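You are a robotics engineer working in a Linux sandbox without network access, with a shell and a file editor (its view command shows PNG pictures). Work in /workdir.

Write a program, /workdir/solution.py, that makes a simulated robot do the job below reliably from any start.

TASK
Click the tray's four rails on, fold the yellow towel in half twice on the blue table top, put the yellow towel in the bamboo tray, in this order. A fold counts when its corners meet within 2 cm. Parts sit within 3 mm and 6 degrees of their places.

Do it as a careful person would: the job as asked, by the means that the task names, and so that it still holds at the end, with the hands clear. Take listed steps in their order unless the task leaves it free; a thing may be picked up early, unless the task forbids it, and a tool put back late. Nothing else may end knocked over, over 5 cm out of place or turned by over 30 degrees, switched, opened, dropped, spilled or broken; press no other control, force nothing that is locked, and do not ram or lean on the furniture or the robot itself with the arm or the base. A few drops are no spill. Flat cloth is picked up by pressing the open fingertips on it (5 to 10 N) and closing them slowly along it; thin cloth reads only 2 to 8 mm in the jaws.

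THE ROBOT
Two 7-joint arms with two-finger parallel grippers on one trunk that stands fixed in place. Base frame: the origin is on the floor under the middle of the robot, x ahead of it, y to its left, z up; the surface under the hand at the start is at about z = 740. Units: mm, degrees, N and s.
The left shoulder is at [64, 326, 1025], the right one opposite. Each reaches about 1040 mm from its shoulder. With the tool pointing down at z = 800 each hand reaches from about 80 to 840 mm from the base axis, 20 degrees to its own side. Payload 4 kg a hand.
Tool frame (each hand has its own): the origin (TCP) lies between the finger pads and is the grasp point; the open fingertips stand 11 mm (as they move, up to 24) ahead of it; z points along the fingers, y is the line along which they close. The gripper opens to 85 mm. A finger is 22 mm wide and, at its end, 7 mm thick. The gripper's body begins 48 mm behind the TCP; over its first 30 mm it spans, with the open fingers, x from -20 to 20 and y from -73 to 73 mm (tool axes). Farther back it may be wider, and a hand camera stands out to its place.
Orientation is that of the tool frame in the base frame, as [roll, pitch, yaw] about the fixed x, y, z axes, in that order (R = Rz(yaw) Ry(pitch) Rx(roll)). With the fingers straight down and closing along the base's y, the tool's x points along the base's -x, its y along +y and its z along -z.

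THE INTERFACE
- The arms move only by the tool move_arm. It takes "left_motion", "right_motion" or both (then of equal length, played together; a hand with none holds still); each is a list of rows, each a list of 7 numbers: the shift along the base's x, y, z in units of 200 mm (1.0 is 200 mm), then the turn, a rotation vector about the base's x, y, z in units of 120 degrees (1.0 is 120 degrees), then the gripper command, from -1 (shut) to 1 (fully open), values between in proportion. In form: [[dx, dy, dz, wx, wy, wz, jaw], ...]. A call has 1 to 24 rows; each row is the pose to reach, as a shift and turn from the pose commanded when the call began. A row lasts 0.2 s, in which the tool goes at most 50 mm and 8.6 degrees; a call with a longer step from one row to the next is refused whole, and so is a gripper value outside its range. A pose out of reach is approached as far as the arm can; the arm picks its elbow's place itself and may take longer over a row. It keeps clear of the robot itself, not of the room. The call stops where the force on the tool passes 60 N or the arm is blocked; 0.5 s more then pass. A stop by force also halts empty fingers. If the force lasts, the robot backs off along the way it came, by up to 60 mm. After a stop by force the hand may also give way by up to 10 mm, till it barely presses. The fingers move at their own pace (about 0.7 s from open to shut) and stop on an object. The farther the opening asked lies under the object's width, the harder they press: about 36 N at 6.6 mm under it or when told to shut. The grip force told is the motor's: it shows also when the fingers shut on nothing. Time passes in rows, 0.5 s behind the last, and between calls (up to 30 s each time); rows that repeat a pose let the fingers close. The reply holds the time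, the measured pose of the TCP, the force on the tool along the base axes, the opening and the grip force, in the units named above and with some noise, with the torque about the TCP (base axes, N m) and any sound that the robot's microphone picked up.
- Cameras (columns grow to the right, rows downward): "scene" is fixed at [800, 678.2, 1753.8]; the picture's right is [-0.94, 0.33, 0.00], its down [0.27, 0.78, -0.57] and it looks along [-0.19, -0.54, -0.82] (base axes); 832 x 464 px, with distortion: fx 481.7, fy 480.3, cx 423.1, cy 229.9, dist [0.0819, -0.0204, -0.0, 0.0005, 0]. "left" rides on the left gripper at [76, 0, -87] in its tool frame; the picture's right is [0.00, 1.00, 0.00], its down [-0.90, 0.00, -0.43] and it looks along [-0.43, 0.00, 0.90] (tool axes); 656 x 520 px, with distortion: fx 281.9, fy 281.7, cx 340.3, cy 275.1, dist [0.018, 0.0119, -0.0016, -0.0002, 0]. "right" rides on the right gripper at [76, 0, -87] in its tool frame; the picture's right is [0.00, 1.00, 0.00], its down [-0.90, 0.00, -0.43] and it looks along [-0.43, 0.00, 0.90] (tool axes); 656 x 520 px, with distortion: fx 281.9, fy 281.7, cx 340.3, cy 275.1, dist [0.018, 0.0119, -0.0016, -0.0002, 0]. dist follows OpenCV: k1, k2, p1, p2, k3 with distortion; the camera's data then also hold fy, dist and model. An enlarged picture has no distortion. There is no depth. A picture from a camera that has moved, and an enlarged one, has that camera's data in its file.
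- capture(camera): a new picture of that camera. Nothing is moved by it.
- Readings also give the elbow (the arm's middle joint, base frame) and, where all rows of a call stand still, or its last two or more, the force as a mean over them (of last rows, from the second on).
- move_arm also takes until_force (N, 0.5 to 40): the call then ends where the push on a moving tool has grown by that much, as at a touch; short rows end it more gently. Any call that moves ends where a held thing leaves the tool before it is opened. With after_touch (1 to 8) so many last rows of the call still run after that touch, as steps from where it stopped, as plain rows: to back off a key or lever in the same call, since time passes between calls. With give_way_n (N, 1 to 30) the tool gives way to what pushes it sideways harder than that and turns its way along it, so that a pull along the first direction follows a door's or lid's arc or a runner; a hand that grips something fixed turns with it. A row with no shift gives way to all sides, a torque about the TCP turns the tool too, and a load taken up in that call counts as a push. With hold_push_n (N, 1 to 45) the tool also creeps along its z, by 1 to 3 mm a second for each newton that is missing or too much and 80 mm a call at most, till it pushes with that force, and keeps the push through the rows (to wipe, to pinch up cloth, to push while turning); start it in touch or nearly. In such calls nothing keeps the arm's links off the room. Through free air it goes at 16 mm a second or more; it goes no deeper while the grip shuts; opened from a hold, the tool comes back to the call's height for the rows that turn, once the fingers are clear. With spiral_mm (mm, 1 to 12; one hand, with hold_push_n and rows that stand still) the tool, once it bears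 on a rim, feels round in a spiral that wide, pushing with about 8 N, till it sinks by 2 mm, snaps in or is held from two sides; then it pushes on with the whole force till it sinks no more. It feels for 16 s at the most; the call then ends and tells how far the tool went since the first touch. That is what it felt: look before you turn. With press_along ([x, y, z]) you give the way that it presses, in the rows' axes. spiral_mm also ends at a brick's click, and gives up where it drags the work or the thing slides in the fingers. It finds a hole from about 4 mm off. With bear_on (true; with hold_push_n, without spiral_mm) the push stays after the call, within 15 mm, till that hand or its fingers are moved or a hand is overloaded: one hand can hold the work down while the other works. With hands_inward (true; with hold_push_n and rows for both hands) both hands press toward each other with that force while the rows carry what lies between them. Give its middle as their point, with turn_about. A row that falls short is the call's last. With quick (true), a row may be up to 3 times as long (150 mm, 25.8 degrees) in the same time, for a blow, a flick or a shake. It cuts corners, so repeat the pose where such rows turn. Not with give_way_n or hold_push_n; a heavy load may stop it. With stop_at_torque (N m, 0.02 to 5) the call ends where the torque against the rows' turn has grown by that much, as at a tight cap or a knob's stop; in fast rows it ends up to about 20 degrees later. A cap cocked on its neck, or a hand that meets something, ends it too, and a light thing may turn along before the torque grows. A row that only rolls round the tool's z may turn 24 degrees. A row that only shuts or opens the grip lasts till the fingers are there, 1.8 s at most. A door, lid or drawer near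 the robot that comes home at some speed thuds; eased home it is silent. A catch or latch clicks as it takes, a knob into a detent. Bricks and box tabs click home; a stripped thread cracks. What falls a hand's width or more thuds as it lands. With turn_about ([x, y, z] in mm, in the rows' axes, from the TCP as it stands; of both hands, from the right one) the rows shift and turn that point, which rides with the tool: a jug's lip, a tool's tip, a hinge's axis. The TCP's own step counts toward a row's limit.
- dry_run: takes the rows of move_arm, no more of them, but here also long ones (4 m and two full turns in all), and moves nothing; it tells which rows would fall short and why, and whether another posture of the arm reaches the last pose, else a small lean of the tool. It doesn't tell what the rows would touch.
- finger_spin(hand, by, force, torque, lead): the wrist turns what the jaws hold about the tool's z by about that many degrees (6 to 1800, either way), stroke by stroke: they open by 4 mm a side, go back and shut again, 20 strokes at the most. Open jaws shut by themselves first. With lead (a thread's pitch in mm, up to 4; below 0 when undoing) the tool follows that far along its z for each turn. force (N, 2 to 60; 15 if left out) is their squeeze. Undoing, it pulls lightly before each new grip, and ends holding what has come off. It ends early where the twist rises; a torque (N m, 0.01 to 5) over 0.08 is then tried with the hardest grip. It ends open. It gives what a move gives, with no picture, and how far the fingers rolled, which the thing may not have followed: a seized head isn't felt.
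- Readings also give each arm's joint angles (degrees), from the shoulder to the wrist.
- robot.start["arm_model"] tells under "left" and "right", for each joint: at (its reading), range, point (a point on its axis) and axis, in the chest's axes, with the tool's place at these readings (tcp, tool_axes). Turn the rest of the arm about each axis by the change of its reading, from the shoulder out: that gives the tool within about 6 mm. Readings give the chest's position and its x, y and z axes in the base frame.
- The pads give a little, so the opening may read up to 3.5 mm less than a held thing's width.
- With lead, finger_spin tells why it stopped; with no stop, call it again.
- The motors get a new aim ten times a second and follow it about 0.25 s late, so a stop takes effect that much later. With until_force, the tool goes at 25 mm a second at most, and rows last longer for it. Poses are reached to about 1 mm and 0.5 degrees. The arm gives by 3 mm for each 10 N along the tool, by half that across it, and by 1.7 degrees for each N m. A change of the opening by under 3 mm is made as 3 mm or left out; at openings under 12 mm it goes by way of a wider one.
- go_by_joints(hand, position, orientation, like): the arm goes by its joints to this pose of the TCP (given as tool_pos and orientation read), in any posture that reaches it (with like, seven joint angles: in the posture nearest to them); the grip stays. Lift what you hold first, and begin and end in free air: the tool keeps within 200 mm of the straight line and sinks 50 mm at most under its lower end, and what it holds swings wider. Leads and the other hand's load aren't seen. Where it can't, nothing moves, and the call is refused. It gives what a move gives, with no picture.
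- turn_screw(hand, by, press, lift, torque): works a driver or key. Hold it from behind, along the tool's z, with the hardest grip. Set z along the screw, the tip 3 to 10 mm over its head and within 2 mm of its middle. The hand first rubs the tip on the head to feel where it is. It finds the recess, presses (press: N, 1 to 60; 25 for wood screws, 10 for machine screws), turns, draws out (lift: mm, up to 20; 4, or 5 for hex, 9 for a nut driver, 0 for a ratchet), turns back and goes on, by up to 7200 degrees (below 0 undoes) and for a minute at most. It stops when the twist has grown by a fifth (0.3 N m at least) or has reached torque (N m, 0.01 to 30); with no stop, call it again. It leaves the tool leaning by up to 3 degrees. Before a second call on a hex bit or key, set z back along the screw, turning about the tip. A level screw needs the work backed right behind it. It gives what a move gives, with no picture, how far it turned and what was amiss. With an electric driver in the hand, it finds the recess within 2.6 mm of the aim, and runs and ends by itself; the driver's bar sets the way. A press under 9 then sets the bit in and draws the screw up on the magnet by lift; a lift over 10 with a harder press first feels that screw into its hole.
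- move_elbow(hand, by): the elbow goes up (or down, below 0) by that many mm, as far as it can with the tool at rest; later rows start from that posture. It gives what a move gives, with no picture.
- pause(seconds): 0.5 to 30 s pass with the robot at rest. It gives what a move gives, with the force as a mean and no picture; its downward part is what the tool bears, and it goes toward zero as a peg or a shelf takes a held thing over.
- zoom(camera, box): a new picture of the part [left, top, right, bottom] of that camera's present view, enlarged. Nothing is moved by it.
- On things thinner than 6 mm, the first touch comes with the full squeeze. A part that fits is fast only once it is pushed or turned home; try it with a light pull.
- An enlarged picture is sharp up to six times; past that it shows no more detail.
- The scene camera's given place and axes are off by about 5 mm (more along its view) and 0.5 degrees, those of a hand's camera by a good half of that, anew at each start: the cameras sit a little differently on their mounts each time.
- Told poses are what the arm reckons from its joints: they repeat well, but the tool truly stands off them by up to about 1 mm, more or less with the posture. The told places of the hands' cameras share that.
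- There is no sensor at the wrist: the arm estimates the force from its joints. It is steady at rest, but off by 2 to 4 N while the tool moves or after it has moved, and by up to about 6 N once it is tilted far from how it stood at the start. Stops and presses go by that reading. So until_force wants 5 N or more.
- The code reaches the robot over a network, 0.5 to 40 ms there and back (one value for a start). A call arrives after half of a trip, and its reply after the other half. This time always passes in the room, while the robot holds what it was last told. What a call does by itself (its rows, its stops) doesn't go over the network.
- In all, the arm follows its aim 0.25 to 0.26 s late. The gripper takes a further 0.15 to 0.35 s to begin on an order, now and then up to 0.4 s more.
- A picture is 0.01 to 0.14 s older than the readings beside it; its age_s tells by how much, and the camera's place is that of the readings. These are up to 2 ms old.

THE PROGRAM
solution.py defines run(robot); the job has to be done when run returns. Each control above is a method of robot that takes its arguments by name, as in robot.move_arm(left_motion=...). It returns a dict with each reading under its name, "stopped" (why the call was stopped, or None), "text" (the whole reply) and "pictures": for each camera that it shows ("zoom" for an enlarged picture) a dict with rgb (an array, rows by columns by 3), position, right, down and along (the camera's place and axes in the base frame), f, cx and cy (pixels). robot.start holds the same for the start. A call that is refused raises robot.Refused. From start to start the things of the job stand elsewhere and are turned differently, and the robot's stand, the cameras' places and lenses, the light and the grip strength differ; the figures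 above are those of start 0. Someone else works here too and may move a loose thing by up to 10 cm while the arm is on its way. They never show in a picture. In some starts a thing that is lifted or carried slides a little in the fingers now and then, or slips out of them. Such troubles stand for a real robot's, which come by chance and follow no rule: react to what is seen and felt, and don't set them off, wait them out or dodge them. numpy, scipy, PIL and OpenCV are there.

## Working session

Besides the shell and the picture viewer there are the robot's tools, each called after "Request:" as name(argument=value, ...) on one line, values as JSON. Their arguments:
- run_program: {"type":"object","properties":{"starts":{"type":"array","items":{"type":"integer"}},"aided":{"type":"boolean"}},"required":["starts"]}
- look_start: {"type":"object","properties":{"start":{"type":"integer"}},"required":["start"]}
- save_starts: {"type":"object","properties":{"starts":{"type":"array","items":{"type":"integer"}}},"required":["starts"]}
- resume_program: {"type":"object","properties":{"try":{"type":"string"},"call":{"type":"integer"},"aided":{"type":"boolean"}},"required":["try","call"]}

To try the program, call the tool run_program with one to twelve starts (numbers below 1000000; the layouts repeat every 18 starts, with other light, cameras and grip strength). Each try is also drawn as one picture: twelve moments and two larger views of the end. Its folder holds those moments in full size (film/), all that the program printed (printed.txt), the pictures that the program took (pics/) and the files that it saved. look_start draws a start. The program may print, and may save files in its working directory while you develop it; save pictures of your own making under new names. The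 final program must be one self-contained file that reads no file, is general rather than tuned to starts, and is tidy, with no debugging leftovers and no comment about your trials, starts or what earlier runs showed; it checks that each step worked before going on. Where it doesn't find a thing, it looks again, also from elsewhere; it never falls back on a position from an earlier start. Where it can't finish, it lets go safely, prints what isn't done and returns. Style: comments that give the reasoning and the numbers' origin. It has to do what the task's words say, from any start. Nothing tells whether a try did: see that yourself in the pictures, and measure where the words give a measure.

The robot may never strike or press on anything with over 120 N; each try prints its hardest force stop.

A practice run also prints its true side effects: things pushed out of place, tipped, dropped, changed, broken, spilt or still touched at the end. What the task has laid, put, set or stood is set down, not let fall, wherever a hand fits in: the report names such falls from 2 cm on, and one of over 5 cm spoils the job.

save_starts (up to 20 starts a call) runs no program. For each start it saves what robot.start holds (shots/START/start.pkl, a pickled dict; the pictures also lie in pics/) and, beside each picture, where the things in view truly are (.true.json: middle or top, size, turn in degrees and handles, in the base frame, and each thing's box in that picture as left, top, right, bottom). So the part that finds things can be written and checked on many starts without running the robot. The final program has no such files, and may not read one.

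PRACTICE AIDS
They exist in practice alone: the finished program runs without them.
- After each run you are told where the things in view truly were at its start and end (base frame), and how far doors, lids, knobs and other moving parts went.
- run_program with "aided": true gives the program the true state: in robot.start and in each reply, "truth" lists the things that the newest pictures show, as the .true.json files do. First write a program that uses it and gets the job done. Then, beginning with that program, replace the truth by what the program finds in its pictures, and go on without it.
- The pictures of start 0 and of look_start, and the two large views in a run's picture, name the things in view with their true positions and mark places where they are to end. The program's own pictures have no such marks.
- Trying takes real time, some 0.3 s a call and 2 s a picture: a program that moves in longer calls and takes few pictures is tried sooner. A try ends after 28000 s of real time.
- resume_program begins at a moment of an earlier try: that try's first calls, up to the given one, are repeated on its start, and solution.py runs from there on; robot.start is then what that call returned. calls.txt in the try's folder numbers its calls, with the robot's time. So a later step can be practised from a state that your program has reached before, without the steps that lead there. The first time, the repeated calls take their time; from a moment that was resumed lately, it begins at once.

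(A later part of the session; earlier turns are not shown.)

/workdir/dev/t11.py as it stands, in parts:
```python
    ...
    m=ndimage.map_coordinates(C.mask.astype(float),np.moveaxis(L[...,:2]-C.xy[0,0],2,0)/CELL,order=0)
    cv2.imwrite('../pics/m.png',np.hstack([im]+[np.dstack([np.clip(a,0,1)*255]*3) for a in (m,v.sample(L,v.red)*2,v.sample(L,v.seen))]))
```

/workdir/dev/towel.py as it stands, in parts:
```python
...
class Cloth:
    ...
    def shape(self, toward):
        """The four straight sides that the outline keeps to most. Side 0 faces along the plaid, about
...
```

Request:
run_program(starts=[72,73,74,75,76,77,78,79,80,81,82,83], aided=true)

```text
start 72: the program ran to its end; ended at 280 s after 202 calls; force stops 0; side effects: none; picture: runs/063_start72/film.png
truly, at the start (base frame, mm): bamboo tray middle [610.0, -247.0, 758.0], turned 133.0 degrees; long tray rail middle [459.0, 405.0, 747.0], turned 127.0 degrees; long tray rail middle [460.0, 184.0, 747.0], turned -9.0 degrees; short tray rail middle [704.0, 421.0, 747.0], turned 152.0 degrees; short tray rail middle [584.0, 247.0, 747.0], turned -49.0 degrees; yellow towel middle [619.0, 59.0, 760.0], its own corners [[558.0, 159.0, 741.0], [555.0, 16.0, 741.0], [733.0, -3.0, 741.0], [679.0, 187.0, 741.0]], 22% lying open; blue table top top [670.0, 35.0, 740.0], turned 90.0 degrees; bamboo tray top [610.0, -247.0, 748.0], turned -47.0 degrees; cutlery divider middle [511.0, 610.0, 795.0], turned -90.0 degrees; cutlery divider middle [475.0, 610.0, 795.0], turned -90.0 degrees; cutlery holder middle [608.0, 610.0, 784.0], turned -90.0 degrees; divider packing middle [493.0, 610.0, 752.0], turned -90.0 degrees; drain bung middle [413.0, 610.0, 751.0], turned -90.0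 degrees; glass prong middle [541.0, 695.0, 801.0], turned -90.0 degrees; glass prong middle [497.0, 695.0, 801.0], turned -90.0 degrees; glass prong middle [585.0, 695.0, 801.0], turned -90.0 degrees
truly, at the end (base frame, mm): bamboo tray middle [608.0, -375.0, 758.0], turned 135.0 degrees; long tray rail middle [533.0, -299.0, 779.0], turned 135.0 degrees; long tray rail middle [682.0, -450.0, 779.0], turned 135.0 degrees; short tray rail middle [506.0, -475.0, 779.0], turned -46.0 degrees; short tray rail middle [710.0, -274.0, 779.0], turned -45.0 degrees; yellow towel middle [581.0, 96.0, 747.0], its own corners [[389.0, 283.0, 741.0], [527.0, 8.0, 741.0], [729.0, -124.0, 741.0], [702.0, 298.0, 741.0]], 64% lying open; blue table top top [670.0, 35.0, 740.0], turned 90.0 degrees; bamboo tray top [608.0, -375.0, 748.0], turned -45.0 degrees; cutlery holder middle [608.0, 610.0, 784.0], turned -90.0 degrees; cutlery divider middle [475.0, 610.0, 795.0], turned -90.0 degrees; drain bung middle [413.0, 610.0, 751.0], turned -90.0 degrees; cutlery divider middle [511.0, 610.0, 795.0], turned -90.0 degrees; divider packing middle [493.0, 610.0, 752.0], turned -90.0 degrees; glass prong middle [629.0, 695.0, 801.0], turned -90.0 degrees
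Trying again, because a pose was out of reach
Trying again, because a pose was out of reach
Trying again, because a pose was out of reach
Trying again, because a pose was out of reach
Trying again, because a pose was out of reach
Trying again, because a pose was out of reach
Trying again, because a pose was out of reach
Trying again, because a pose was out of reach
Trying again, because a pose was out of reach
Trying again, because a pose was out of reach
Trying again, because a pose was out of reach
Trying again, because a pose was out of reach
Trying again, because a pose was out of reach
Trying again, because a pose was out of reach
Trying again, because a pose was out of reach
Trying again, because a pose was out of reach
Trying again, because a pose was out of reach
Trying again, because a pose was out of reach
Trying again, because a pose was out of reach
Trying again, because a pose was out of reach
Trying again, because a pose was out of reach
Trying again, because a pose was out of reach

start 73: the program ran to its end; ended at 294 s after 212 calls; force stops 0; side effects: none; picture: runs/063_start73/film.png
truly, at the start (base frame, mm): bamboo tray middle [571.0, -422.0, 758.0], turned -16.0 degrees; long tray rail middle [525.0, 433.0, 747.0], turned -75.0 degrees; long tray rail middle [463.0, 143.0, 747.0], turned 92.0 degrees; short tray rail middle [420.0, 289.0, 747.0], turned 59.0 degrees; short tray rail middle [595.0, 272.0, 747.0], turned 4.0 degrees; yellow towel middle [569.0, 9.0, 760.0], its own corners [[508.0, 109.0, 741.0], [505.0, -34.0, 741.0], [683.0, -53.0, 741.0], [629.0, 137.0, 741.0]], 22% lying open; blue table top top [621.0, -15.0, 740.0], turned 90.0 degrees; bamboo tray top [571.0, -422.0, 748.0], turned 164.0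 degrees
truly, at the end (base frame, mm): bamboo tray middle [571.0, -423.0, 758.0], turned -17.0 degrees; long tray rail middle [469.0, -392.0, 779.0], turned 163.0 degrees; long tray rail middle [672.0, -453.0, 779.0], turned 163.0 degrees; short tray rail middle [530.0, -560.0, 779.0], turned -17.0 degrees; short tray rail middle [612.0, -286.0, 779.0], turned -17.0 degrees; yellow towel middle [530.0, 130.0, 748.0], its own corners [[392.0, 278.0, 741.0], [422.0, 73.0, 741.0], [582.0, -101.0, 741.0], [700.0, 287.0, 741.0]], 58% lying open; blue table top top [621.0, -15.0, 740.0], turned 90.0 degrees; bamboo tray top [571.0, -423.0, 748.0], turned 163.0 degrees; cutlery divider middle [425.0, 560.0, 795.0], turned -90.0 degrees; cutlery divider middle [461.0, 560.0, 795.0], turned -90.0 degrees; cutlery holder middle [558.0, 560.0, 784.0], turned -90.0 degrees; divider packing middle [443.0, 560.0, 752.0], turned -90.0 degrees; drain bung middle [363.0, 560.0, 751.0], turned -90.0 degrees; glass prong middle [579.0, 645.0, 801.0], turned -90.0 degrees; glass prong middle [447.0, 645.0, 801.0], turned -90.0 degrees; glass prong middle [491.0, 645.0, 801.0], turned -90.0 degrees
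Trying again, because a pose was out of reach
Trying again, because a pose was out of reach
Trying again, because a pose was out of reach
Trying again, because a pose was out of reach
Trying again, because a pose was out of reach
Trying again, because a pose was out of reach
Trying again, because a pose was out of reach
Trying again, because a pose was out of reach
Trying again, because a pose was out of reach
Trying again, because a pose was out of reach
Trying again, because a pose was out of reach
Trying again, because a pose was out of reach
Trying again, because a pose was out of reach
Trying again, because a pose was out of reach
Trying again, because a pose was out of reach
Trying again, because a pose was out of reach
Trying again, because a pose was out of reach
Trying again, because a pose was out of reach
Trying again, because a pose was out of reach
Trying again, because a pose was out of reach
Trying again, because a pose was out of reach
Trying again, because a pose was out of reach

start 74: the program ran to its end; ended at 581 s after 448 calls; force stops 0; side effects: none; picture: runs/063_start74/film.png
truly, at the start (base frame, mm): bamboo tray middle [657.0, -403.0, 758.0], turned -31.0 degrees; long tray rail middle [519.0, 318.0, 747.0], turned 91.0 degrees; long tray rail middle [629.0, 224.0, 753.0], turned -116.0 degrees; short tray rail middle [720.0, 97.0, 747.0], turned -152.0 degrees; short tray rail middle [451.0, -65.0, 747.0], turned -96.0 degrees; yellow towel middle [657.0, -98.0, 760.0], its own corners [[625.0, 14.0, 741.0], [577.0, -127.0, 749.0], [754.0, -172.0, 742.0], [769.0, -8.0, 751.0]], 21% lying open; bamboo tray top [657.0, -403.0, 748.0], turned 149.0 degrees; cutlery divider middle [511.0, 460.0, 795.0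], turned -90.0 degrees; cutlery divider middle [475.0, 460.0, 795.0], turned -90.0 degrees; cutlery holder middle [608.0, 460.0, 784.0], turned -90.0 degrees; divider packing middle [493.0, 460.0, 752.0], turned -90.0 degrees; drain bung middle [413.0, 460.0, 751.0], turned -90.0 degrees; glass prong middle [497.0, 545.0, 801.0], turned -90.0 degrees; glass prong middle [541.0, 545.0, 801.0], turned -90.0 degrees; glass prong middle [585.0, 545.0, 801.0], turned -90.0 degrees; glass prong middle [629.0, 545.0, 801.0], turned -90.0 degrees
truly, at the end (base frame, mm): bamboo tray middle [480.0, -255.0, 758.0], turned -2.0 degrees; long tray rail middle [586.0, -258.0, 779.0], turned 178.0 degrees; long tray rail middle [374.0, -252.0, 779.0], turned -2.0 degrees; short tray rail middle [475.0, -398.0, 779.0], turned -2.0 degrees; short tray rail middle [484.0, -112.0, 779.0], turned -2.0 degrees; yellow towel middle [484.0, -249.0, 757.0], its own corners [[548.0, -360.0, 752.0], [561.0, -340.0, 749.0], [532.0, -351.0, 749.0], [526.0, -348.0, 749.0]], 23% lying open; blue table top top [670.0, -115.0, 740.0], turned 90.0 degrees; bamboo tray top [480.0, -255.0, 748.0], turned 178.0 degrees; cutlery divider middle [475.0, 460.0, 795.0], turned -90.0 degrees; cutlery divider middle [511.0, 460.0, 795.0], turned -90.0 degrees; drain bung middle [413.0, 460.0, 751.0], turned -90.0 degrees; glass prong middle [497.0, 545.0, 801.0], turned -90.0 degrees; divider packing middle [493.0, 460.0, 752.0], turned -90.0 degrees; glass prong middle [541.0, 545.0, 801.0], turned -90.0 degrees; glass prong middle [585.0, 545.0, 801.0], turned -90.0 degrees; cutlery holder middle [608.0, 460.0, 784.0], turned -90.0 degrees

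start 75: the program ran to its end; ended at 308 s after 233 calls; force stops 0; side effects: none; picture: runs/063_start75/film.png
truly, at the start (base frame, mm): bamboo tray middle [583.0, -395.0, 758.0], turned -64.0 degrees; long tray rail middle [475.0, 307.0, 747.0], turned 85.0 degrees; long tray rail middle [472.0, 237.0, 747.0], turned 95.0 degrees; short tray rail middle [566.0, 83.0, 747.0], turned 173.0 degrees; short tray rail middle [612.0, 166.0, 747.0], turned -168.0 degrees; yellow towel middle [569.0, -91.0, 760.0], its own corners [[508.0, 9.0, 741.0], [505.0, -134.0, 741.0], [683.0, -153.0, 741.0], [629.0, 37.0, 741.0]], 22% lying open; blue table top top [621.0, -115.0, 740.0], turned 90.0 degrees; bamboo tray top [583.0, -395.0, 748.0], turned 116.0 degrees; cutlery divider middle [425.0, 460.0, 795.0], turned -90.0 degrees; cutlery divider middle [461.0, 460.0, 795.0], turned -90.0 degrees; divider packing middle [443.0, 460.0, 752.0], turned -90.0 degrees; cutlery holder middle [558.0, 460.0, 784.0], turned -90.0 degrees
truly, at the end (base frame, mm): bamboo tray middle [583.0, -396.0, 758.0], turned -64.0 degrees; long tray rail middle [536.0, -301.0, 779.0], turned 116.0 degrees; long tray rail middle [630.0, -491.0, 779.0], turned 116.0 degrees; short tray rail middle [711.0, -333.0, 779.0], turned -64.0 degrees; short tray rail middle [455.0, -459.0, 779.0], turned -64.0 degrees; yellow towel middle [542.0, 70.0, 743.0], its own corners [[391.0, 286.0, 741.0], [423.0, -117.0, 744.0], [681.0, -168.0, 741.0], [697.0, 287.0, 741.0]], 85% lying open; blue table top top [621.0, -115.0, 740.0], turned 90.0 degrees; bamboo tray top [583.0, -396.0, 748.0], turned 116.0 degrees; cutlery divider middle [425.0, 460.0, 795.0], turned -90.0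 degrees; cutlery divider middle [461.0, 460.0, 795.0], turned -90.0 degrees; drain bung middle [363.0, 460.0, 751.0], turned -90.0 degrees; divider packing middle [443.0, 460.0, 752.0], turned -90.0 degrees; cutlery holder middle [558.0, 460.0, 784.0], turned -90.0 degrees; glass prong middle [447.0, 545.0, 801.0], turned -90.0 degrees; glass prong middle [491.0, 545.0, 801.0], turned -90.0 degrees; glass prong middle [579.0, 545.0, 801.0], turned -90.0 degrees
Trying again, because the jaws missed the rail
Trying again, because a pose was out of reach
Trying again, because a pose was out of reach
Trying again, because a pose was out of reach
Trying again, because a pose was out of reach
Trying again, because a pose was out of reach
Trying again, because a pose was out of reach
Trying again, because a pose was out of reach
Trying again, because a pose was out of reach
Trying again, because a pose was out of reach
Trying again, because a pose was out of reach
Trying again, because a pose was out of reach
Trying again, because a pose was out of reach
Trying again, because a pose was out of reach
Trying again, because a pose was out of reach
Trying again, because a pose was out of reach
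Trying again, because a pose was out of reach
Trying again, because a pose was out of reach
Trying again, because a pose was out of reach
Trying again, because a pose was out of reach
Trying again, because a pose was out of reach
Trying again, because a pose was out of reach
Trying again, because a pose was out of reach

start 76: the program ran to its end; ended at 822 s after 610 calls; force stops 0; side effects: none; picture: runs/063_start76/film.png
truly, at the start (base frame, mm): bamboo tray middle [512.0, -312.0, 758.0], turned 3.0 degrees; long tray rail middle [483.0, 394.0, 747.0], turned 107.0 degrees; long tray rail middle [533.0, 244.0, 753.0], turned -112.0 degrees; short tray rail middle [371.0, 232.0, 747.0], turned 120.0 degrees; short tray rail middle [347.0, 37.0, 747.0], turned 144.0 degrees; yellow towel middle [583.0, -53.0, 760.0], its own corners [[569.0, 58.0, 741.0], [505.0, -73.0, 746.0], [659.0, -181.0, 741.0], [694.0, 24.0, 748.0]], 21% lying open; bamboo tray top [512.0, -312.0, 748.0], turned -177.0 degrees; cutlery divider middle [411.0, 510.0, 795.0], turned -90.0 degrees; cutlery holder middle [508.0, 510.0, 784.0], turned -90.0 degrees; cutlery divider middle [375.0, 510.0, 795.0], turned -90.0 degrees; divider packing middle [393.0, 510.0, 752.0], turned -90.0 degrees; drain bung middle [313.0, 510.0, 751.0], turned -90.0 degrees; glass prong middle [485.0, 595.0, 801.0], turned -90.0 degrees; glass prong middle [529.0, 595.0, 801.0], turned -90.0 degrees
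truly, at the end (base frame, mm): bamboo tray middle [481.0, -256.0, 758.0], turned -2.0 degrees; long tray rail middle [587.0, -260.0, 779.0], turned -2.0 degrees; long tray rail middle [375.0, -253.0, 779.0], turned 178.0 degrees; short tray rail middle [486.0, -113.0, 779.0], turned -2.0 degrees; short tray rail middle [476.0, -399.0, 779.0], turned -2.0 degrees; yellow towel middle [499.0, -248.0, 756.0], its own corners [[540.0, -372.0, 750.0], [567.0, -333.0, 754.0], [561.0, -365.0, 752.0], [543.0, -349.0, 751.0]], 24% lying open; blue table top top [571.0, -65.0, 740.0], turned 90.0 degrees; bamboo tray top [481.0, -256.0, 748.0], turned 178.0 degrees; cutlery divider middle [411.0, 510.0, 795.0], turned -90.0 degrees; cutlery divider middle [375.0, 510.0, 795.0], turned -90.0 degrees; cutlery holder middle [508.0, 510.0, 784.0], turned -90.0 degrees; divider packing middle [393.0, 510.0, 752.0], turned -90.0 degrees; glass prong middle [397.0, 595.0, 801.0], turned -90.0 degrees; glass prong middle [441.0, 595.0, 801.0], turned -90.0 degrees; drain bung middle [313.0, 510.0, 751.0], turned -90.0 degrees; glass prong middle [485.0, 595.0, 801.0], turned -90.0 degrees
Trying again, because the jaws missed the rail

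start 77: the program ran to its end; ended at 285 s after 209 calls; force stops 0; side effects: none; picture: runs/063_start77/film.png
truly, at the start (base frame, mm): bamboo tray middle [506.0, -350.0, 758.0], turned 103.0 degrees; long tray rail middle [623.0, 274.0, 747.0], turned 29.0 degrees; long tray rail middle [426.0, 283.0, 747.0], turned 95.0 degrees; short tray rail middle [355.0, 33.0, 747.0], turned 132.0 degrees; short tray rail middle [373.0, 180.0, 747.0], turned 45.0 degrees; yellow towel middle [532.0, -32.0, 758.0], its own corners [[454.0, 70.0, 741.0], [464.0, -67.0, 741.0], [639.0, -98.0, 744.0], [580.0, 84.0, 741.0]], 24% lying open; bamboo tray top [506.0, -350.0, 748.0], turned -77.0 degrees
truly, at the end (base frame, mm): bamboo tray middle [504.0, -350.0, 758.0], turned 103.0 degrees; long tray rail middle [527.0, -454.0, 779.0], turned 103.0 degrees; long tray rail middle [480.0, -247.0, 779.0], turned 103.0 degrees; yellow towel middle [541.0, 68.0, 742.0], its own corners [[395.0, 294.0, 741.0], [418.0, -137.0, 741.0], [686.0, -168.0, 744.0], [694.0, 285.0, 741.0]], 93% lying open; blue table top top [571.0, -65.0, 740.0], turned 90.0 degrees; cutlery divider middle [411.0, 510.0, 795.0], turned -90.0 degrees; cutlery divider middle [375.0, 510.0, 795.0], turned -90.0 degrees; divider packing middle [393.0, 510.0, 752.0], turned -90.0 degrees; cutlery holder middle [508.0, 510.0, 784.0], turned -90.0 degrees; drain bung middle [313.0, 510.0, 751.0], turned -90.0 degrees; glass prong middle [397.0, 595.0, 801.0], turned -90.0 degrees; glass prong middle [441.0, 595.0, 801.0], turned -90.0 degrees; prong packing middle [463.0, 595.0, 753.0], turned -90.0 degrees
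Trying again, because a pose was out of reach
Trying again, because a pose was out of reach
Trying again, because a pose was out of reach
Trying again, because a pose was out of reach
Trying again, because a pose was out of reach
Trying again, because a pose was out of reach
Trying again, because a pose was out of reach
Trying again, because a pose was out of reach
Trying again, because a pose was out of reach
Trying again, because a pose was out of reach
Trying again, because a pose was out of reach
Trying again, because a pose was out of reach
Trying again, because a pose was out of reach
Trying again, because a pose was out of reach
Trying again, because a pose was out of reach
Trying again, because a pose was out of reach
Trying again, because a pose was out of reach
Trying again, because a pose was out of reach
Trying again, because a pose was out of reach
Trying again, because a pose was out of reach
Trying again, because a pose was out of reach

start 78: the program ran to its end; ended at 757 s after 543 calls; force stops 0; side effects: none; picture: runs/063_start78/film.png
truly, at the start (base frame, mm): bamboo tray middle [626.0, -293.0, 758.0], turned -28.0 degrees; long tray rail middle [453.0, 408.0, 753.0], turned -92.0 degrees; long tray rail middle [520.0, 298.0, 753.0], turned -101.0 degrees; short tray rail middle [525.0, 214.0, 747.0], turned 7.0 degrees; short tray rail middle [437.0, 31.0, 747.0], turned -98.0 degrees; yellow towel middle [569.0, 9.0, 760.0], its own corners [[508.0, 109.0, 741.0], [505.0, -34.0, 741.0], [683.0, -53.0, 741.0], [629.0, 137.0, 741.0]], 22% lying open; blue table top top [621.0, -15.0, 740.0], turned 90.0 degrees; bamboo tray top [626.0, -293.0, 748.0], turned 152.0 degrees
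truly, at the end (base frame, mm): bamboo tray middle [482.0, -255.0, 758.0], turned -1.0 degrees; long tray rail middle [376.0, -252.0, 779.0], turned 179.0 degrees; long tray rail middle [588.0, -257.0, 779.0], turned -1.0 degrees; short tray rail middle [479.0, -398.0, 779.0], turned -1.0 degrees; short tray rail middle [486.0, -112.0, 779.0], turned -1.0 degrees; yellow towel middle [501.0, -250.0, 758.0], its own corners [[542.0, -365.0, 756.0], [545.0, -369.0, 751.0], [559.0, -365.0, 749.0], [525.0, -338.0, 759.0]], 23% lying open; blue table top top [621.0, -15.0, 740.0], turned 90.0 degrees; bamboo tray top [482.0, -255.0, 748.0], turned 179.0 degrees; cutlery divider middle [425.0, 560.0, 795.0], turned -90.0 degrees; cutlery divider middle [461.0, 560.0, 795.0], turned -90.0 degrees; drain bung middle [363.0, 560.0, 751.0], turned -90.0 degrees; divider packing middle [443.0, 560.0, 752.0], turned -90.0 degrees; cutlery holder middle [558.0, 560.0, 784.0], turned -90.0 degrees; glass prong middle [447.0, 645.0, 801.0], turned -90.0 degrees; glass prong middle [491.0, 645.0, 801.0], turned -90.0 degrees; glass prong middle [535.0, 645.0, 801.0], turned -90.0 degrees
Trying again, because stopped in row 3 (left hand): the held thing left the tool

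start 79: the program ran to its end; ended at 474 s after 365 calls; force stops 0; side effects: none; picture: runs/063_start79/film.png
truly, at the start (base frame, mm): bamboo tray middle [660.0, -311.0, 758.0], turned 83.0 degrees; long tray rail middle [576.0, 399.0, 747.0], turned 109.0 degrees; long tray rail middle [623.0, 314.0, 753.0], turned -92.0 degrees; short tray rail middle [718.0, 141.0, 747.0], turned -23.0 degrees; short tray rail middle [431.0, 84.0, 747.0], turned -107.0 degrees; yellow towel middle [619.0, -41.0, 760.0], its own corners [[558.0, 59.0, 741.0], [555.0, -84.0, 741.0], [733.0, -103.0, 741.0], [679.0, 87.0, 741.0]], 22% lying open; bamboo tray top [660.0, -311.0, 748.0], turned -97.0 degrees; cutlery divider middle [511.0, 510.0, 795.0], turned -90.0 degrees; cutlery divider middle [475.0, 510.0, 795.0], turned -90.0 degrees; cutlery holder middle [608.0, 510.0, 784.0], turned -90.0 degrees; divider packing middle [493.0, 510.0, 752.0], turned -90.0 degrees; drain bung middle [413.0, 510.0, 751.0], turned -90.0 degrees; glass prong middle [497.0, 595.0, 801.0], turned -90.0 degrees; glass prong middle [541.0, 595.0, 801.0], turned -90.0 degrees; glass prong middle [585.0, 595.0, 801.0], turned -90.0 degrees
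truly, at the end (base frame, mm): bamboo tray middle [587.0, -314.0, 758.0], turned 82.0 degrees; long tray rail middle [601.0, -209.0, 779.0], turned 82.0 degrees; long tray rail middle [573.0, -419.0, 779.0], turned -98.0 degrees; short tray rail middle [446.0, -295.0, 779.0], turned 82.0 degrees; short tray rail middle [729.0, -333.0, 779.0], turned 82.0 degrees; yellow towel middle [546.0, 75.0, 741.0], its own corners [[385.0, 302.0, 741.0], [390.0, -152.0, 741.0], [703.0, -154.0, 742.0], [704.0, 302.0, 741.0]], 100% lying open; blue table top top [671.0, -65.0, 740.0], turned 90.0 degrees; bamboo tray top [587.0, -314.0, 748.0], turned -98.0 degrees; cutlery holder middle [608.0, 510.0, 784.0], turned -90.0 degrees; cutlery divider middle [475.0, 510.0, 795.0], turned -90.0 degrees; drain bung middle [413.0, 510.0, 751.0], turned -90.0 degrees; cutlery divider middle [511.0, 510.0, 795.0], turned -90.0 degrees; divider packing middle [493.0, 510.0, 752.0], turned -90.0 degrees; glass prong middle [629.0, 595.0, 801.0], turned -90.0 degrees; glass prong middle [585.0, 595.0, 801.0], turned -90.0 degrees; glass prong middle [497.0, 595.0, 801.0], turned -90.0 degrees
Trying again, because stopped in row 13 (right hand): the held thing left the tool
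Trying again, because a pose was out of reach
Trying again, because a pose was out of reach
Trying again, because a pose was out of reach
Trying again, because a pose was out of reach
Trying again, because a pose was out of reach
Trying again, because a pose was out of reach
Trying again, because a pose was out of reach
Trying again, because a pose was out of reach
Trying again, because a pose was out of reach
Trying again, because a pose was out of reach
Trying again, because a pose was out of reach
Trying again, because a pose was out of reach
Trying again, because a pose was out of reach
Trying again, because a pose was out of reach
Trying again, because a pose was out of reach

start 80: the program ran to its end; ended at 315 s after 253 calls; force stops 0; side effects: none; picture: runs/063_start80/film.png
truly, at the start (base frame, mm): bamboo tray middle [572.0, -396.0, 758.0], turned -126.0 degrees; long tray rail middle [524.0, 323.0, 753.0], turned -92.0 degrees; long tray rail middle [477.0, 240.0, 753.0], turned -66.0 degrees; short tray rail middle [619.0, 120.0, 747.0], turned 33.0 degrees; short tray rail middle [432.0, 80.0, 747.0], turned -118.0 degrees; yellow towel middle [569.0, -91.0, 760.0], its own corners [[508.0, 9.0, 741.0], [505.0, -134.0, 741.0], [683.0, -153.0, 741.0], [629.0, 37.0, 741.0]], 22% lying open; blue table top top [621.0, -115.0, 740.0], turned 90.0 degrees; bamboo tray top [572.0, -396.0, 748.0], turned 54.0 degrees
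truly, at the end (base frame, mm): bamboo tray middle [573.0, -396.0, 758.0], turned -125.0 degrees; long tray rail middle [511.0, -482.0, 779.0], turned 55.0 degrees; long tray rail middle [634.0, -310.0, 779.0], turned -125.0 degrees; short tray rail middle [456.0, -313.0, 779.0], turned 55.0 degrees; short tray rail middle [689.0, -479.0, 779.0], turned 55.0 degrees; yellow towel middle [539.0, 69.0, 743.0], its own corners [[399.0, 299.0, 742.0], [413.0, -125.0, 741.0], [675.0, -172.0, 741.0], [699.0, 282.0, 741.0]], 90% lying open; blue table top top [621.0, -115.0, 740.0], turned 90.0 degrees; bamboo tray top [573.0, -396.0, 748.0], turned 55.0 degrees; cutlery divider middle [425.0, 460.0, 795.0], turned -90.0 degrees; cutlery divider middle [461.0, 460.0, 795.0], turned -90.0 degrees; drain bung middle [363.0, 460.0, 751.0], turned -90.0 degrees; divider packing middle [443.0, 460.0, 752.0], turned -90.0 degrees; cutlery holder middle [558.0, 460.0, 784.0], turned -90.0 degrees; glass prong middle [447.0, 545.0, 801.0], turned -90.0 degrees; glass prong middle [491.0, 545.0, 801.0], turned -90.0 degrees; glass prong middle [579.0, 545.0, 801.0], turned -90.0 degrees
Trying again, because a pose was out of reach
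Trying again, because a pose was out of reach
Trying again, because a pose was out of reach
Trying again, because a pose was out of reach
Trying again, because a pose was out of reach
Trying again, because a pose was out of reach
Trying again, because a pose was out of reach
Trying again, because a pose was out of reach
Trying again, because a pose was out of reach
Trying again, because a pose was out of reach
Trying again, because a pose was out of reach
Trying again, because a pose was out of reach
Trying again, because a pose was out of reach
Trying again, because a pose was out of reach
Trying again, because a pose was out of reach
Trying again, because a pose was out of reach
Trying again, because a pose was out of reach
Trying again, because a pose was out of reach
Trying again, because a pose was out of reach
Trying again, because a pose was out of reach
Trying again, because a pose was out of reach

start 81: the program ran to its end; ended at 594 s after 433 calls; force stops 0; side effects: none; picture: runs/063_start81/film.png
truly, at the start (base frame, mm): bamboo tray middle [503.0, -351.0, 758.0], turned 10.0 degrees; long tray rail middle [504.0, 406.0, 747.0], turned 133.0 degrees; long tray rail middle [407.0, 265.0, 753.0], turned -82.0 degrees; short tray rail middle [533.0, 175.0, 747.0], turned -145.0 degrees; short tray rail middle [322.0, 39.0, 747.0], turned 93.0 degrees; yellow towel middle [519.0, -41.0, 760.0], its own corners [[458.0, 59.0, 741.0], [455.0, -84.0, 741.0], [633.0, -103.0, 741.0], [579.0, 87.0, 741.0]], 22% lying open; blue table top top [571.0, -65.0, 740.0], turned 90.0 degrees; bamboo tray top [503.0, -351.0, 748.0], turned -170.0 degrees; cutlery divider middle [411.0, 510.0, 795.0], turned -90.0 degrees; cutlery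 divider middle [375.0, 510.0, 795.0], turned -90.0 degrees; cutlery holder middle [508.0, 510.0, 784.0], turned -90.0 degrees
truly, at the end (base frame, mm): bamboo tray middle [480.0, -256.0, 758.0], turned -2.0 degrees; long tray rail middle [585.0, -259.0, 779.0], turned -2.0 degrees; long tray rail middle [374.0, -252.0, 779.0], turned 178.0 degrees; short tray rail middle [484.0, -113.0, 779.0], turned -2.0 degrees; short tray rail middle [475.0, -398.0, 779.0], turned -2.0 degrees; yellow towel middle [496.0, -256.0, 756.0], its own corners [[547.0, -371.0, 753.0], [564.0, -363.0, 751.0], [533.0, -369.0, 749.0], [542.0, -363.0, 752.0]], 24% lying open; blue table top top [571.0, -65.0, 740.0], turned 90.0 degrees; bamboo tray top [480.0, -256.0, 748.0], turned 178.0 degrees; cutlery divider middle [411.0, 510.0, 795.0], turned -90.0 degrees; cutlery divider middle [375.0, 510.0, 795.0], turned -90.0 degrees; cutlery holder middle [508.0, 510.0, 784.0], turned -90.0 degrees; divider packing middle [393.0, 510.0, 752.0], turned -90.0 degrees; glass prong middle [397.0, 595.0, 801.0], turned -90.0 degrees; glass prong middle [441.0, 595.0, 801.0], turned -90.0 degrees; drain bung middle [313.0, 510.0, 751.0], turned -90.0 degrees; glass prong middle [485.0, 595.0, 801.0], turned -90.0 degrees

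start 82: the program ran to its end; ended at 622 s after 435 calls; force stops 0; side effects: none; picture: runs/063_start82/film.png
truly, at the start (base frame, mm): bamboo tray middle [428.0, -419.0, 758.0], turned 112.0 degrees; long tray rail middle [351.0, 402.0, 747.0], turned 72.0 degrees; long tray rail middle [606.0, 278.0, 747.0], turned -16.0 degrees; short tray rail middle [321.0, 299.0, 753.0], turned 19.0 degrees; short tray rail middle [368.0, 159.0, 747.0], turned -171.0 degrees; yellow towel middle [517.0, 4.0, 760.0], its own corners [[454.0, 113.0, 741.0], [449.0, -36.0, 741.0], [605.0, -86.0, 741.0], [612.0, 114.0, 741.0]], 23% lying open; bamboo tray top [428.0, -419.0, 748.0], turned -68.0 degrees
truly, at the end (base frame, mm): bamboo tray middle [480.0, -255.0, 758.0], turned 178.0 degrees; long tray rail middle [374.0, -251.0, 779.0], turned 178.0 degrees; long tray rail middle [586.0, -259.0, 779.0], turned 178.0 degrees; short tray rail middle [475.0, -398.0, 779.0], turned -2.0 degrees; short tray rail middle [485.0, -112.0, 779.0], turned -2.0 degrees; yellow towel middle [502.0, -261.0, 758.0], its own corners [[545.0, -375.0, 751.0], [562.0, -359.0, 751.0], [529.0, -374.0, 749.0], [520.0, -362.0, 751.0]], 21% lying open; blue table top top [521.0, -15.0, 740.0], turned 90.0 degrees; bamboo tray top [480.0, -255.0, 748.0], turned -2.0 degrees; cutlery divider middle [361.0, 560.0, 795.0], turned -90.0 degrees; cutlery divider middle [325.0, 560.0, 795.0], turned -90.0 degrees; cutlery holder middle [458.0, 560.0, 784.0], turned -90.0 degrees; divider packing middle [343.0, 560.0, 752.0], turned -90.0 degrees; glass prong middle [391.0, 645.0, 801.0], turned -90.0 degrees; glass prong middle [435.0, 645.0, 801.0], turned -90.0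 degrees; glass prong middle [347.0, 645.0, 801.0], turned -90.0 degrees; drain bung middle [263.0, 560.0, 751.0], turned -90.0 degrees
Trying again, because the jaws missed the rail

start 83: the program ran to its end; ended at 589 s after 429 calls; force stops 0; side effects: none; picture: runs/063_start83/film.png
truly, at the start (base frame, mm): bamboo tray middle [520.0, -415.0, 758.0], turned -2.0 degrees; long tray rail middle [541.0, 249.0, 747.0], turned -80.0 degrees; long tray rail middle [360.0, 151.0, 747.0], turned 20.0 degrees; short tray rail middle [346.0, -116.0, 747.0], turned 114.0 degrees; short tray rail middle [521.0, 133.0, 747.0], turned -135.0 degrees; yellow towel middle [561.0, -128.0, 758.0], its own corners [[501.0, -35.0, 741.0], [494.0, -181.0, 744.0], [658.0, -221.0, 742.0], [645.0, -12.0, 746.0]], 22% lying open; blue table top top [571.0, -165.0, 740.0], turned 90.0 degrees; bamboo tray top [520.0, -415.0, 748.0], turned 178.0 degrees
truly, at the end (base frame, mm): bamboo tray middle [481.0, -253.0, 758.0], turned -1.0 degrees; long tray rail middle [375.0, -251.0, 779.0], turned 179.0 degrees; long tray rail middle [587.0, -255.0, 779.0], turned -1.0 degrees; short tray rail middle [478.0, -396.0, 779.0], turned -1.0 degrees; short tray rail middle [483.0, -110.0, 779.0], turned -1.0 degrees; yellow towel middle [492.0, -253.0, 757.0], its own corners [[552.0, -368.0, 749.0], [550.0, -360.0, 749.0], [561.0, -338.0, 749.0], [510.0, -354.0, 749.0]], 22% lying open; blue table top top [571.0, -165.0, 740.0], turned 90.0 degrees; bamboo tray top [481.0, -253.0, 748.0], turned 179.0 degrees; cutlery divider middle [411.0, 410.0, 795.0], turned -90.0 degrees; cutlery divider middle [375.0, 410.0, 795.0], turned -90.0 degrees;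 glass prong middle [397.0, 495.0, 801.0], turned -90.0 degrees; glass prong middle [441.0, 495.0, 801.0], turned -90.0 degrees; glass prong middle [485.0, 495.0, 801.0], turned -90.0 degrees; cutlery holder middle [508.0, 410.0, 784.0], turned -90.0 degrees; divider packing middle [393.0, 410.0, 752.0], turned -90.0 degrees; glass prong middle [529.0, 495.0, 801.0], turned -90.0 degrees
Trying again, because the right hand missed the rail
Trying again, because stopped in row 13 (left hand): the held thing left the tool
Trying again, because a pose was out of reach
```

```bash
cd /workdir; for s in 72 73 79 83; do grep -m1 -B3 -A3 "REACH" runs/063_start$s/log.txt | cut -c1-520; done; tail -4 runs/063_start72/joints.txt
```

```text
[158 228s] see 0.23 [[558,159,741],[555,16,741],[733,-3,741],[679,187,741]] (143 179 198 124 238 211) 0.22 809
[160 228s]   reset left
[171 249s] see 0.42 [[527,155,741],[555,10,741],[731,-156,741],[720,260,741]] (148 242 416 220 372 300) 0.41 793
[181 264s]   REACH (left_joint angles: [-0.3, 53.2, -12.0, 54.6, 9.7, 73.5, 49.0] right_joint angles: [60.4, 62.2, 6.3, 31.9, -6.0, 85.9, 55.4] right hand out of reach, approached as far as the arm can: row 2 (row 2: the arm would meet the other arm; short by 16.0 mm and 6.0 degrees)) {'left': array([688.8, 278.3, 877.6, -58.8,  -0.5,  -0.2,  85. ]), 'right': array([399.1, 275.7, 875.1, 121. ,  -0.7,   0. ,  85. ])}
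[181 265s] PRINT Trying again, because a pose was out of reach
[182 265s]   REACH (left_joint angles: [-0.3, 53.2, -12.0, 54.6, 9.7, 73.5, 49.0] right_joint angles: [60.5, 62.3, 6.3, 31.9, -6.0, 86.0, 55.4] right hand out of reach, approached as far as the arm can: row 1 (row 1: the arm would meet the other arm; short by 21.0 mm and 7.0 degrees)) {'left': array([688.8, 278.3, 877.5, -58.8,  -0.5,  -0.2,  85. ]), 'right': array([411.8, 260. , 888.7, 112.4,  -0.2,   0.3,  85. ])}
[182 265s] PRINT Trying again, because a pose was out of reach
[168 242s] see 0.22 [[508,109,741],[505,-34,741],[683,-53,741],[629,137,741]] (143 179 198 124 238 211) 0.22 809
[170 242s]   reset left
[181 261s] see 0.46 [[473,115,741],[507,-34,741],[709,-151,741],[680,264,741]] (153 233 416 255 356 345) 0.45 796
[191 277s]   REACH (left_joint angles: [1.1, 53.8, -11.3, 54.0, 9.2, 73.7, 41.2] right_joint angles: [58.7, 60.2, 0.3, 36.4, -0.3, 83.7, 61.2] right hand out of reach, approached as far as the arm can: row 2 (row 2: the arm would meet the other arm; short by 15.0 mm and 6.0 degrees)) {'left': array([689.4, 264.8, 874.3, -51.8,  -0.7,  -0.3,  85. ]), 'right': array([400.2, 262.4, 875.8, 128.4,  -0.2,  -0.2,  85. ])}
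[191 278s] PRINT Trying again, because a pose was out of reach
[192 278s]   REACH (left_joint angles: [1.1, 53.7, -11.3, 54.0, 9.2, 73.7, 41.2] right_joint angles: [58.7, 60.3, 0.3, 36.3, -0.3, 83.7, 61.2] right hand out of reach, approached as far as the arm can: row 1 (row 1: the arm would meet the other arm; short by 19.0 mm and 7.0 degrees)) {'left': array([689.4, 264.9, 874.3, -51.8,  -0.7,  -0.3,  85. ]), 'right': array([410.6, 248.1, 888.4, 119.6,  -0.3,  -0.1,  85. ])}
[192 279s] PRINT Trying again, because a pose was out of reach
[326 423s] < unroll None side 3 [ 4.2  4.2 11.2 17.8] [438.9 314.1 416.6 306.6]
[329 430s] see 0.76 [[385,303,741],[395,-39,741],[705,-41,741],[702,305,741]] (342 310 346 317 470 461) 0.76 773
[341 452s] see 1.00 [[384,302,741],[390,-152,741],[703,-154,742],[701,303,741]] (454 313 457 317 557 551) 1.00 747
[351 462s]   REACH (left_joint angles: [-2.1, 53.4, -14.4, 54.7, 12.2, 73.4, 80.0] right_joint angles: [57.9, 66.7, -11.6, 23.5, 10.9, 90.5, 22.5] right hand out of reach, approached as far as the arm can: row 1 (row 1: the arm would meet the other arm; short by 9.0 mm and 2.0 degrees)) {'left': array([690.8, 288.8, 877.4, -90.2,  -0.3,   0.1,  85. ]), 'right': array([403. , 286.2, 876.8,  89.8,  -0. ,  -0.2,  85. ])}
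[351 463s] PRINT Trying again, because a pose was out of reach
[352 463s]   REACH (left_joint angles: [-2.1, 53.4, -14.4, 54.7, 12.2, 73.4, 80.0] right_joint angles: [57.7, 66.2, -11.5, 23.9, 10.7, 90.7, 21.3] right hand out of reach, approached as far as the arm can: row 1 (row 1: the arm would meet the other arm; short by 20.0 mm and 6.0 degrees)) {'left': array([690.8, 288.8, 877.5, -90.2,  -0.3,   0.1,  85. ]), 'right': array([409.1, 274.2, 885.5,  85. ,   0.1,  -0.3,  85. ])}
[352 465s] PRINT Trying again, because a pose was out of reach
[194 269s] RAILS DONE 11 {'zl1': 0.0, 'zend': 20.0, 'wopen': 50.0}
[197 272s] see 0.23 [[537,-16,741],[491,-172,743],[650,-224,741],[645,-9,743]] (163 167 215 108 237 224) 0.23 798
[213 298s] see 0.60 [[427,288,741],[443,22,743],[657,-90,744],[685,270,741]] (266 242 361 259 442 347) 0.58 777
[222 310s]   REACH (left_joint angles: [40.9, 53.0, -31.3, 66.3, 26.5, 67.5, 47.5] left hand out of reach, approached as far as the arm can: row 3 (row 3: the arm would meet the other arm; short by 23.0 mm and 0.0 degrees) right_joint angles: [17.1, 55.6, 6.8, 48.5, -5.7, 76.6, 48.6]) {'left': array([ 403.5, -162.9,  765.1, -119.8,    0.4,   -0.1,    0. ]), 'right': array([ 691.5, -162. ,  765.9,   60.9,    0.1,    0. ,    0. ])}
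[222 312s] PRINT Trying again, because a pose was out of reach
[224 313s]   REACH (left_joint angles: [40.6, 52.0, -31.5, 66.5, 26.2, 68.2, 47.7] left hand out of reach, approached as far as the arm can: row 1 (row 1: the arm would meet the other arm; short by 18.0 mm and 0.0 degrees) right_joint angles: [17.1, 55.7, 6.8, 48.3, -5.7, 76.7, 48.6]) {'left': array([ 400.7, -163.2,  854.2, -119.3,   -0.1,   -0. ,   50. ]), 'right': array([ 689.4, -165. ,  876.2,   60.4,   -0.5,   -0.2,    0. ])}
[226 315s]   REACH (left_joint angles: [40.6, 52.1, -31.5, 66.4, 26.2, 68.3, 47.7] left hand out of reach, approached as far as the arm can: row 1 (row 1: the arm would meet the other arm; short by 22.0 mm and 0.0 degrees) right_joint angles: [17.1, 55.7, 6.8, 48.3, -5.7, 76.7, 48.6]) {'left': array([ 400.4, -160.1,  862.8, -119.3,   -0.1,   -0. ,   50. ]), 'right': array([ 689.4, -165. ,  876.3,   60.4,   -0.5,   -0.2,   50. ])}
199 move_arm 278 [689, 278, 878] [0, 53, -12, 55, 10, 74, 49] [396, 337, 1278] [411, 260, 888] [60, 62, 6, 32, -6, 86, 55] [248, -8, 1220]
200 move_arm 279 [689, 278, 878] [0, 53, -12, 55, 10, 74, 49] [396, 337, 1278] [411, 260, 888] [60, 62, 6, 32, -6, 86, 55] [248, -8, 1220]
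201 move_arm 279 [689, 278, 878] [0, 53, -12, 55, 10, 74, 49] [396, 337, 1278] [411, 260, 888] [60, 62, 6, 32, -6, 86, 55] [248, -8, 1220]
202 move_arm 280 [689, 278, 878] [0, 53, -12, 55, 10, 74, 49] [396, 337, 1278] [411, 260, 888] [60, 62, 6, 32, -6, 86, 55] [248, -8, 1220]
```

```bash
cd /workdir; for s in 74 76 78 81 82 83; do echo "== $s $(grep 'RAILS DONE' runs/063_start$s/log.txt | cut -d' ' -f5-)"; sed -n '/SPREAD/,$p' runs/063_start$s/log.txt | grep -A1 "TRIAL" | grep -v "^--" | sed 's/^\[[0-9]* [0-9]*s\] //; s/tips.*//; s/ w .*//' | paste - - | cut -c1-200 | head -5; sed -n '/SPREAD/,$p' runs/063_start$s/log.txt | grep " open\| off \|FOLD1" | head -3 | sed 's/^\[[0-9]* [0-9]*s\] //' | cut -c1-170; done
```

```text
== 74 2 {'zl1': 0.0, 'zend': 20.0, 'wopen': 50.0}
TRIAL (128 0.96) crease (224.0 210.0) corners ([429.5 294.4] [432.6 -21.7])	  down [[472,-21,21],[434,-25,3],[431,287,1],[469,290,22]] (42 312 44 311 311 318)
TRIAL (110 0.98) crease (227.0 217.0) corners ([426.3 295.9] [421.9 -18.5])	  down [[461,-18,21],[425,-23,2],[427,290,1],[466,292,22]] (41 313 44 310 311 318)
TRIAL (110 0.88) crease (240.0 226.0) corners ([430.5 298.2] [424.9 -17.2])	  down [[464,-16,21],[427,-22,2],[431,291,1],[470,294,22]] (42 313 44 310 309 320)
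TRIAL (140 0.80) crease (244.0 230.0) corners ([430.3 296.5] [429.6 -18.7])	  down [[470,-18,21],[431,-24,2],[429,290,1],[470,292,21]] (44 314 46 310 311 319)
TRIAL (128 0.87) crease (229.0 218.0) corners ([428.5 297.8] [424.3 -18. ])	  down [[464,-16,21],[426,-22,2],[430,291,1],[468,293,22]] (43 313 43 309 310 318)
  open [[438,-15,3],[426,-23,2],[430,291,1],[440,298,3]] (14 314 12 313 306 321) w 50.0 50.4 tips [[444,277,16],[439,2,16]] top 26
  off [[438,-15,3],[426,-23,2],[430,291,1],[440,298,3]] (14 314 12 313 306 321) w 50.0 50.4 tips [[443,279,95],[439,2,95]] top 26
FOLD1 [324.8 229.8 329.2 211.2] [ 5.6 12.7 12.7  3. ] 0.92
== 76 4 {'zl1': -25.0, 'zend': 8.0, 'wopen': 50.0, 'push': 18.0}
TRIAL (128 0.96) crease (282.0 201.0) corners ([448.6 314.5] [430.8   4.5])	  down [[471,3,9],[431,0,4],[447,308,1],[487,305,8]] (40 308 41 302 306 310)
TRIAL (110 0.98) crease (282.0 197.0) corners ([449.3 315. ] [438.5   5.6])	  down [[478,5,8],[438,0,2],[448,309,1],[488,305,7]] (41 309 41 300 306 309)
TRIAL (110 0.88) crease (282.0 206.0) corners ([448.  316.9] [430.5   7.6])	  down [[470,8,9],[430,3,2],[446,312,1],[486,307,8]] (41 309 41 299 305 309)
TRIAL (140 0.80) crease (282.0 282.0) corners ([444.8 315.6] [429.4   7.3])	  down [[469,7,9],[429,0,2],[439,311,1],[482,306,7]] (41 311 44 299 306 311)
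TRIAL (128 0.87) crease (282.0 208.0) corners ([448.  315.5] [432.2   6.2])	  down [[472,6,10],[431,1,1],[448,311,1],[486,306,7]] (42 310 39 300 306 310)
  open [[454,8,3],[432,-3,1],[436,310,1],[466,304,3]] (25 313 31 296 303 309) w 50.4 50.4 tips [[463,295,14],[448,26,14]] top 30
  off [[434,13,3],[433,-3,1],[434,309,1],[464,304,3]] (16 312 30 293 296 309) w 50.8 50.4 tips [[444,295,83],[429,26,83]] top 30
FOLD1 [325.5 221.4 332.  198.6] [ 4.5 18.3 18.3  4.5] 0.16
== 78 6 {}
TRIAL (128 0.96) crease (229.0 217.0) corners ([415.6 284.2] [421.2 -27.3])	  down [[461,-27,11],[417,-31,2],[419,279,5],[444,267,3]] (45 310 28 295 309 299)
TRIAL (110 0.98) crease (235.0 227.0) corners ([411.9 286.6] [418.4 -25.4])	  down [[457,-26,11],[425,-34,2],[413,280,5],[441,269,3]] (34 314 30 296 309 303)
TRIAL (110 0.88) crease (247.0 228.0) corners ([417.2 286.4] [422.7 -25.3])	  down [[462,-25,11],[424,-31,2],[412,280,5],[446,268,3]] (40 311 36 294 309 300)
TRIAL (140 0.80) crease (248.0 234.0) corners ([412.6 287.1] [415.3 -24.3])	  down [[455,-24,11],[416,-30,2],[405,281,5],[441,268,4]] (40 311 38 292 309 299)
TRIAL (128 0.87) crease (236.0 229.0) corners ([412.5 287.1] [414.5 -24.9])	  down [[454,-25,10],[422,-32,2],[414,280,5],[441,268,4]] (34 312 30 293 308 301)
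  open [[430,-23,3],[421,-32,2],[412,280,4],[425,268,3]] (13 312 18 291 304 300) w 40.3 40.0 tips [[433,267,11],[435,-4,12]] top 22
  off [[430,-23,3],[421,-32,2],[412,280,4],[425,268,3]] (13 312 18 291 304 300) w 40.3 40.0 tips [[433,268,92],[434,-5,92]] top 22
FOLD1 [325.9 229.2 315.3 223.5] [4.8 3.8 2.8 4.8] 0.96
== 81 9 {}
TRIAL (128 0.96) crease (232.0 205.0) corners ([419.  295.4] [424.  -13.3])	  down [[463,-14,11],[424,-17,2],[425,291,11],[459,286,14]] (40 308 34 300 307 305)
TRIAL (110 0.98) crease (233.0 210.0) corners ([421.9 294.8] [429.2 -13.3])	  down [[469,-14,11],[429,-18,2],[426,290,12],[462,285,13]] (41 308 36 299 307 305)
TRIAL (110 0.88) crease (244.0 223.0) corners ([422.6 297.6] [424.9 -11.2])	  down [[463,-12,10],[426,-17,2],[422,293,11],[462,287,13]] (38 310 40 299 308 306)
TRIAL (140 0.80) crease (245.0 223.0) corners ([419.4 294.3] [425.9 -14.7])	  down [[465,-15,12],[428,-21,2],[415,288,11],[458,284,13]] (39 309 43 299 307 307)
TRIAL (128 0.87) crease (231.0 219.0) corners ([419.3 294.3] [422.  -14.1])	  down [[461,-14,11],[423,-19,2],[424,290,12],[460,283,14]] (39 309 37 297 306 304)
  open [[443,-15,3],[423,-21,2],[420,290,12],[432,283,8]] (21 311 14 298 306 304) w 39.9 40.5 tips [[439,274,10],[441,6,11]] top 22
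  off [[443,-15,3],[423,-21,2],[420,290,12],[432,283,8]] (21 311 14 298 306 304) w 39.9 40.5 tips [[439,275,91],[442,6,92]] top 22
FOLD1 [325.9 228.1 315.1 217.1] [6.6 6.6 3.8 6. ] 3.41
== 82 10 {'zl1': -25.0, 'zend': 8.0, 'wopen': 50.0, 'push': 18.0}
TRIAL (128 0.96) crease (282.0 214.0) corners ([417.7 295.8] [419.5 -16.6])	  down [[460,-17,12],[419,-16,4],[419,289,1],[458,292,10]] (42 305 40 309 309 311)
TRIAL (110 0.98) crease (282.0 216.0) corners ([421.1 298.1] [419.7 -14.7])	  down [[460,-14,12],[419,-15,4],[422,292,1],[461,293,10]] (42 307 40 307 309 311)
TRIAL (110 0.88) crease (282.0 282.0) corners ([421.8 297.3] [421.9 -15.2])	  down [[462,-15,11],[422,-17,4],[419,291,1],[462,293,11]] (41 308 44 308 309 313)
TRIAL (140 0.80) crease (282.0 282.0) corners ([418.9 297.3] [419.  -14.8])	  down [[459,-15,12],[419,-20,4],[412,292,1],[459,293,11]] (41 312 48 308 311 316)
TRIAL (128 0.87) crease (282.0 282.0) corners ([419.9 297. ] [417.6 -14.7])	  down [[459,-15,12],[416,-16,4],[419,291,1],[461,293,11]] (44 307 43 308 309 312)
  open [[433,-12,3],[415,-18,4],[417,293,1],[439,296,4]] (19 311 22 308 305 315) w 49.9 49.9 tips [[435,277,13],[433,5,13]] top 18
  off [[417,-11,3],[410,-18,4],[408,292,1],[427,296,3]] (10 310 20 307 303 314) w 49.9 49.9 tips [[418,277,83],[415,6,83]] top 17
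FOLD1 [324.2 235.9 325.9 212.8] [ 7.6 12.8 12.8  2.9] 2.88
== 83 11 {'zl1': 0.0, 'zend': 20.0, 'wopen': 50.0}
TRIAL (128 0.96) crease (214.0 217.0) corners ([438.  253.7] [462.7 -52. ])	  down [[503,-37,23],[463,-57,3],[438,248,1],[478,246,21]] (49 306 45 284 293 304)
TRIAL (110 0.98) crease (215.0 226.0) corners ([440.1 257.5] [459.7 -50.5])	  down [[500,-35,23],[459,-54,3],[442,252,1],[479,250,20]] (49 306 42 286 294 305)
TRIAL (110 0.88) crease (228.0 228.0) corners ([442.9 258.9] [461.3 -50.4])	  down [[501,-35,22],[460,-54,3],[445,253,1],[482,251,21]] (49 307 42 287 294 306)
TRIAL (140 0.80) crease (232.0 228.0) corners ([436.2 256.4] [459.3 -51.4])	  down [[500,-36,22],[456,-56,3],[438,251,1],[476,249,20]] (52 308 43 286 294 306)
TRIAL (128 0.87) crease (217.0 226.0) corners ([434.2 255.7] [457.6 -51.6])	  down [[498,-36,23],[456,-56,3],[436,250,1],[474,248,21]] (51 307 43 285 293 305)
  open [[470,-35,2],[457,-56,3],[436,250,1],[440,245,3]] (25 307 7 282 287 301) w 50.0 50.5 tips [[450,236,16],[472,-32,15]] top 20
  off [[470,-35,2],[457,-56,3],[436,250,1],[440,245,3]] (25 307 7 282 287 301) w 50.0 50.5 tips [[448,236,95],[473,-32,95]] top 20
FOLD1 [327.2 224.2 310.2 215.5] [ 2.7 10.4 10.4  3.6] 19.9
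```

```bash
cd /workdir; F=""; for s in 74 76 78 81 82 83; do n=$(grep -m1 "FOLD1" runs/063_start$s/log.txt | sed 's/^\[\([0-9]*\).*/\1/'); m=$(grep -m1 "FOLD2" runs/063_start$s/log.txt | sed 's/^\[\([0-9]*\).*/\1/'); F="$F runs/063_start$s/c$n.png runs/063_start$s/c$m.png $(ls runs/063_start$s/c[0-9]*.png | tail -1)"; done; python3 - $F <<'E'
import sys,cv2,numpy as np
ims=[]
for f in sys.argv[1:]:
    im=cv2.imread(f); h,w=im.shape[:2]; r=135 if len(ims)%3==0 else 115
    im=cv2.resize(im[h//2-r+20:h//2+r-20,w//2-r:w//2+r],(300,255),interpolation=cv2.INTER_CUBIC); cv2.putText(im,f[14:],(2,12),0,.45,(0,0,255),1); ims.append(im)
cv2.imwrite('pics/m.png',np.hstack([np.vstack(ims[i:i+3]) for i in range(0,18,3)]))
E
```

```text
(no output)
```

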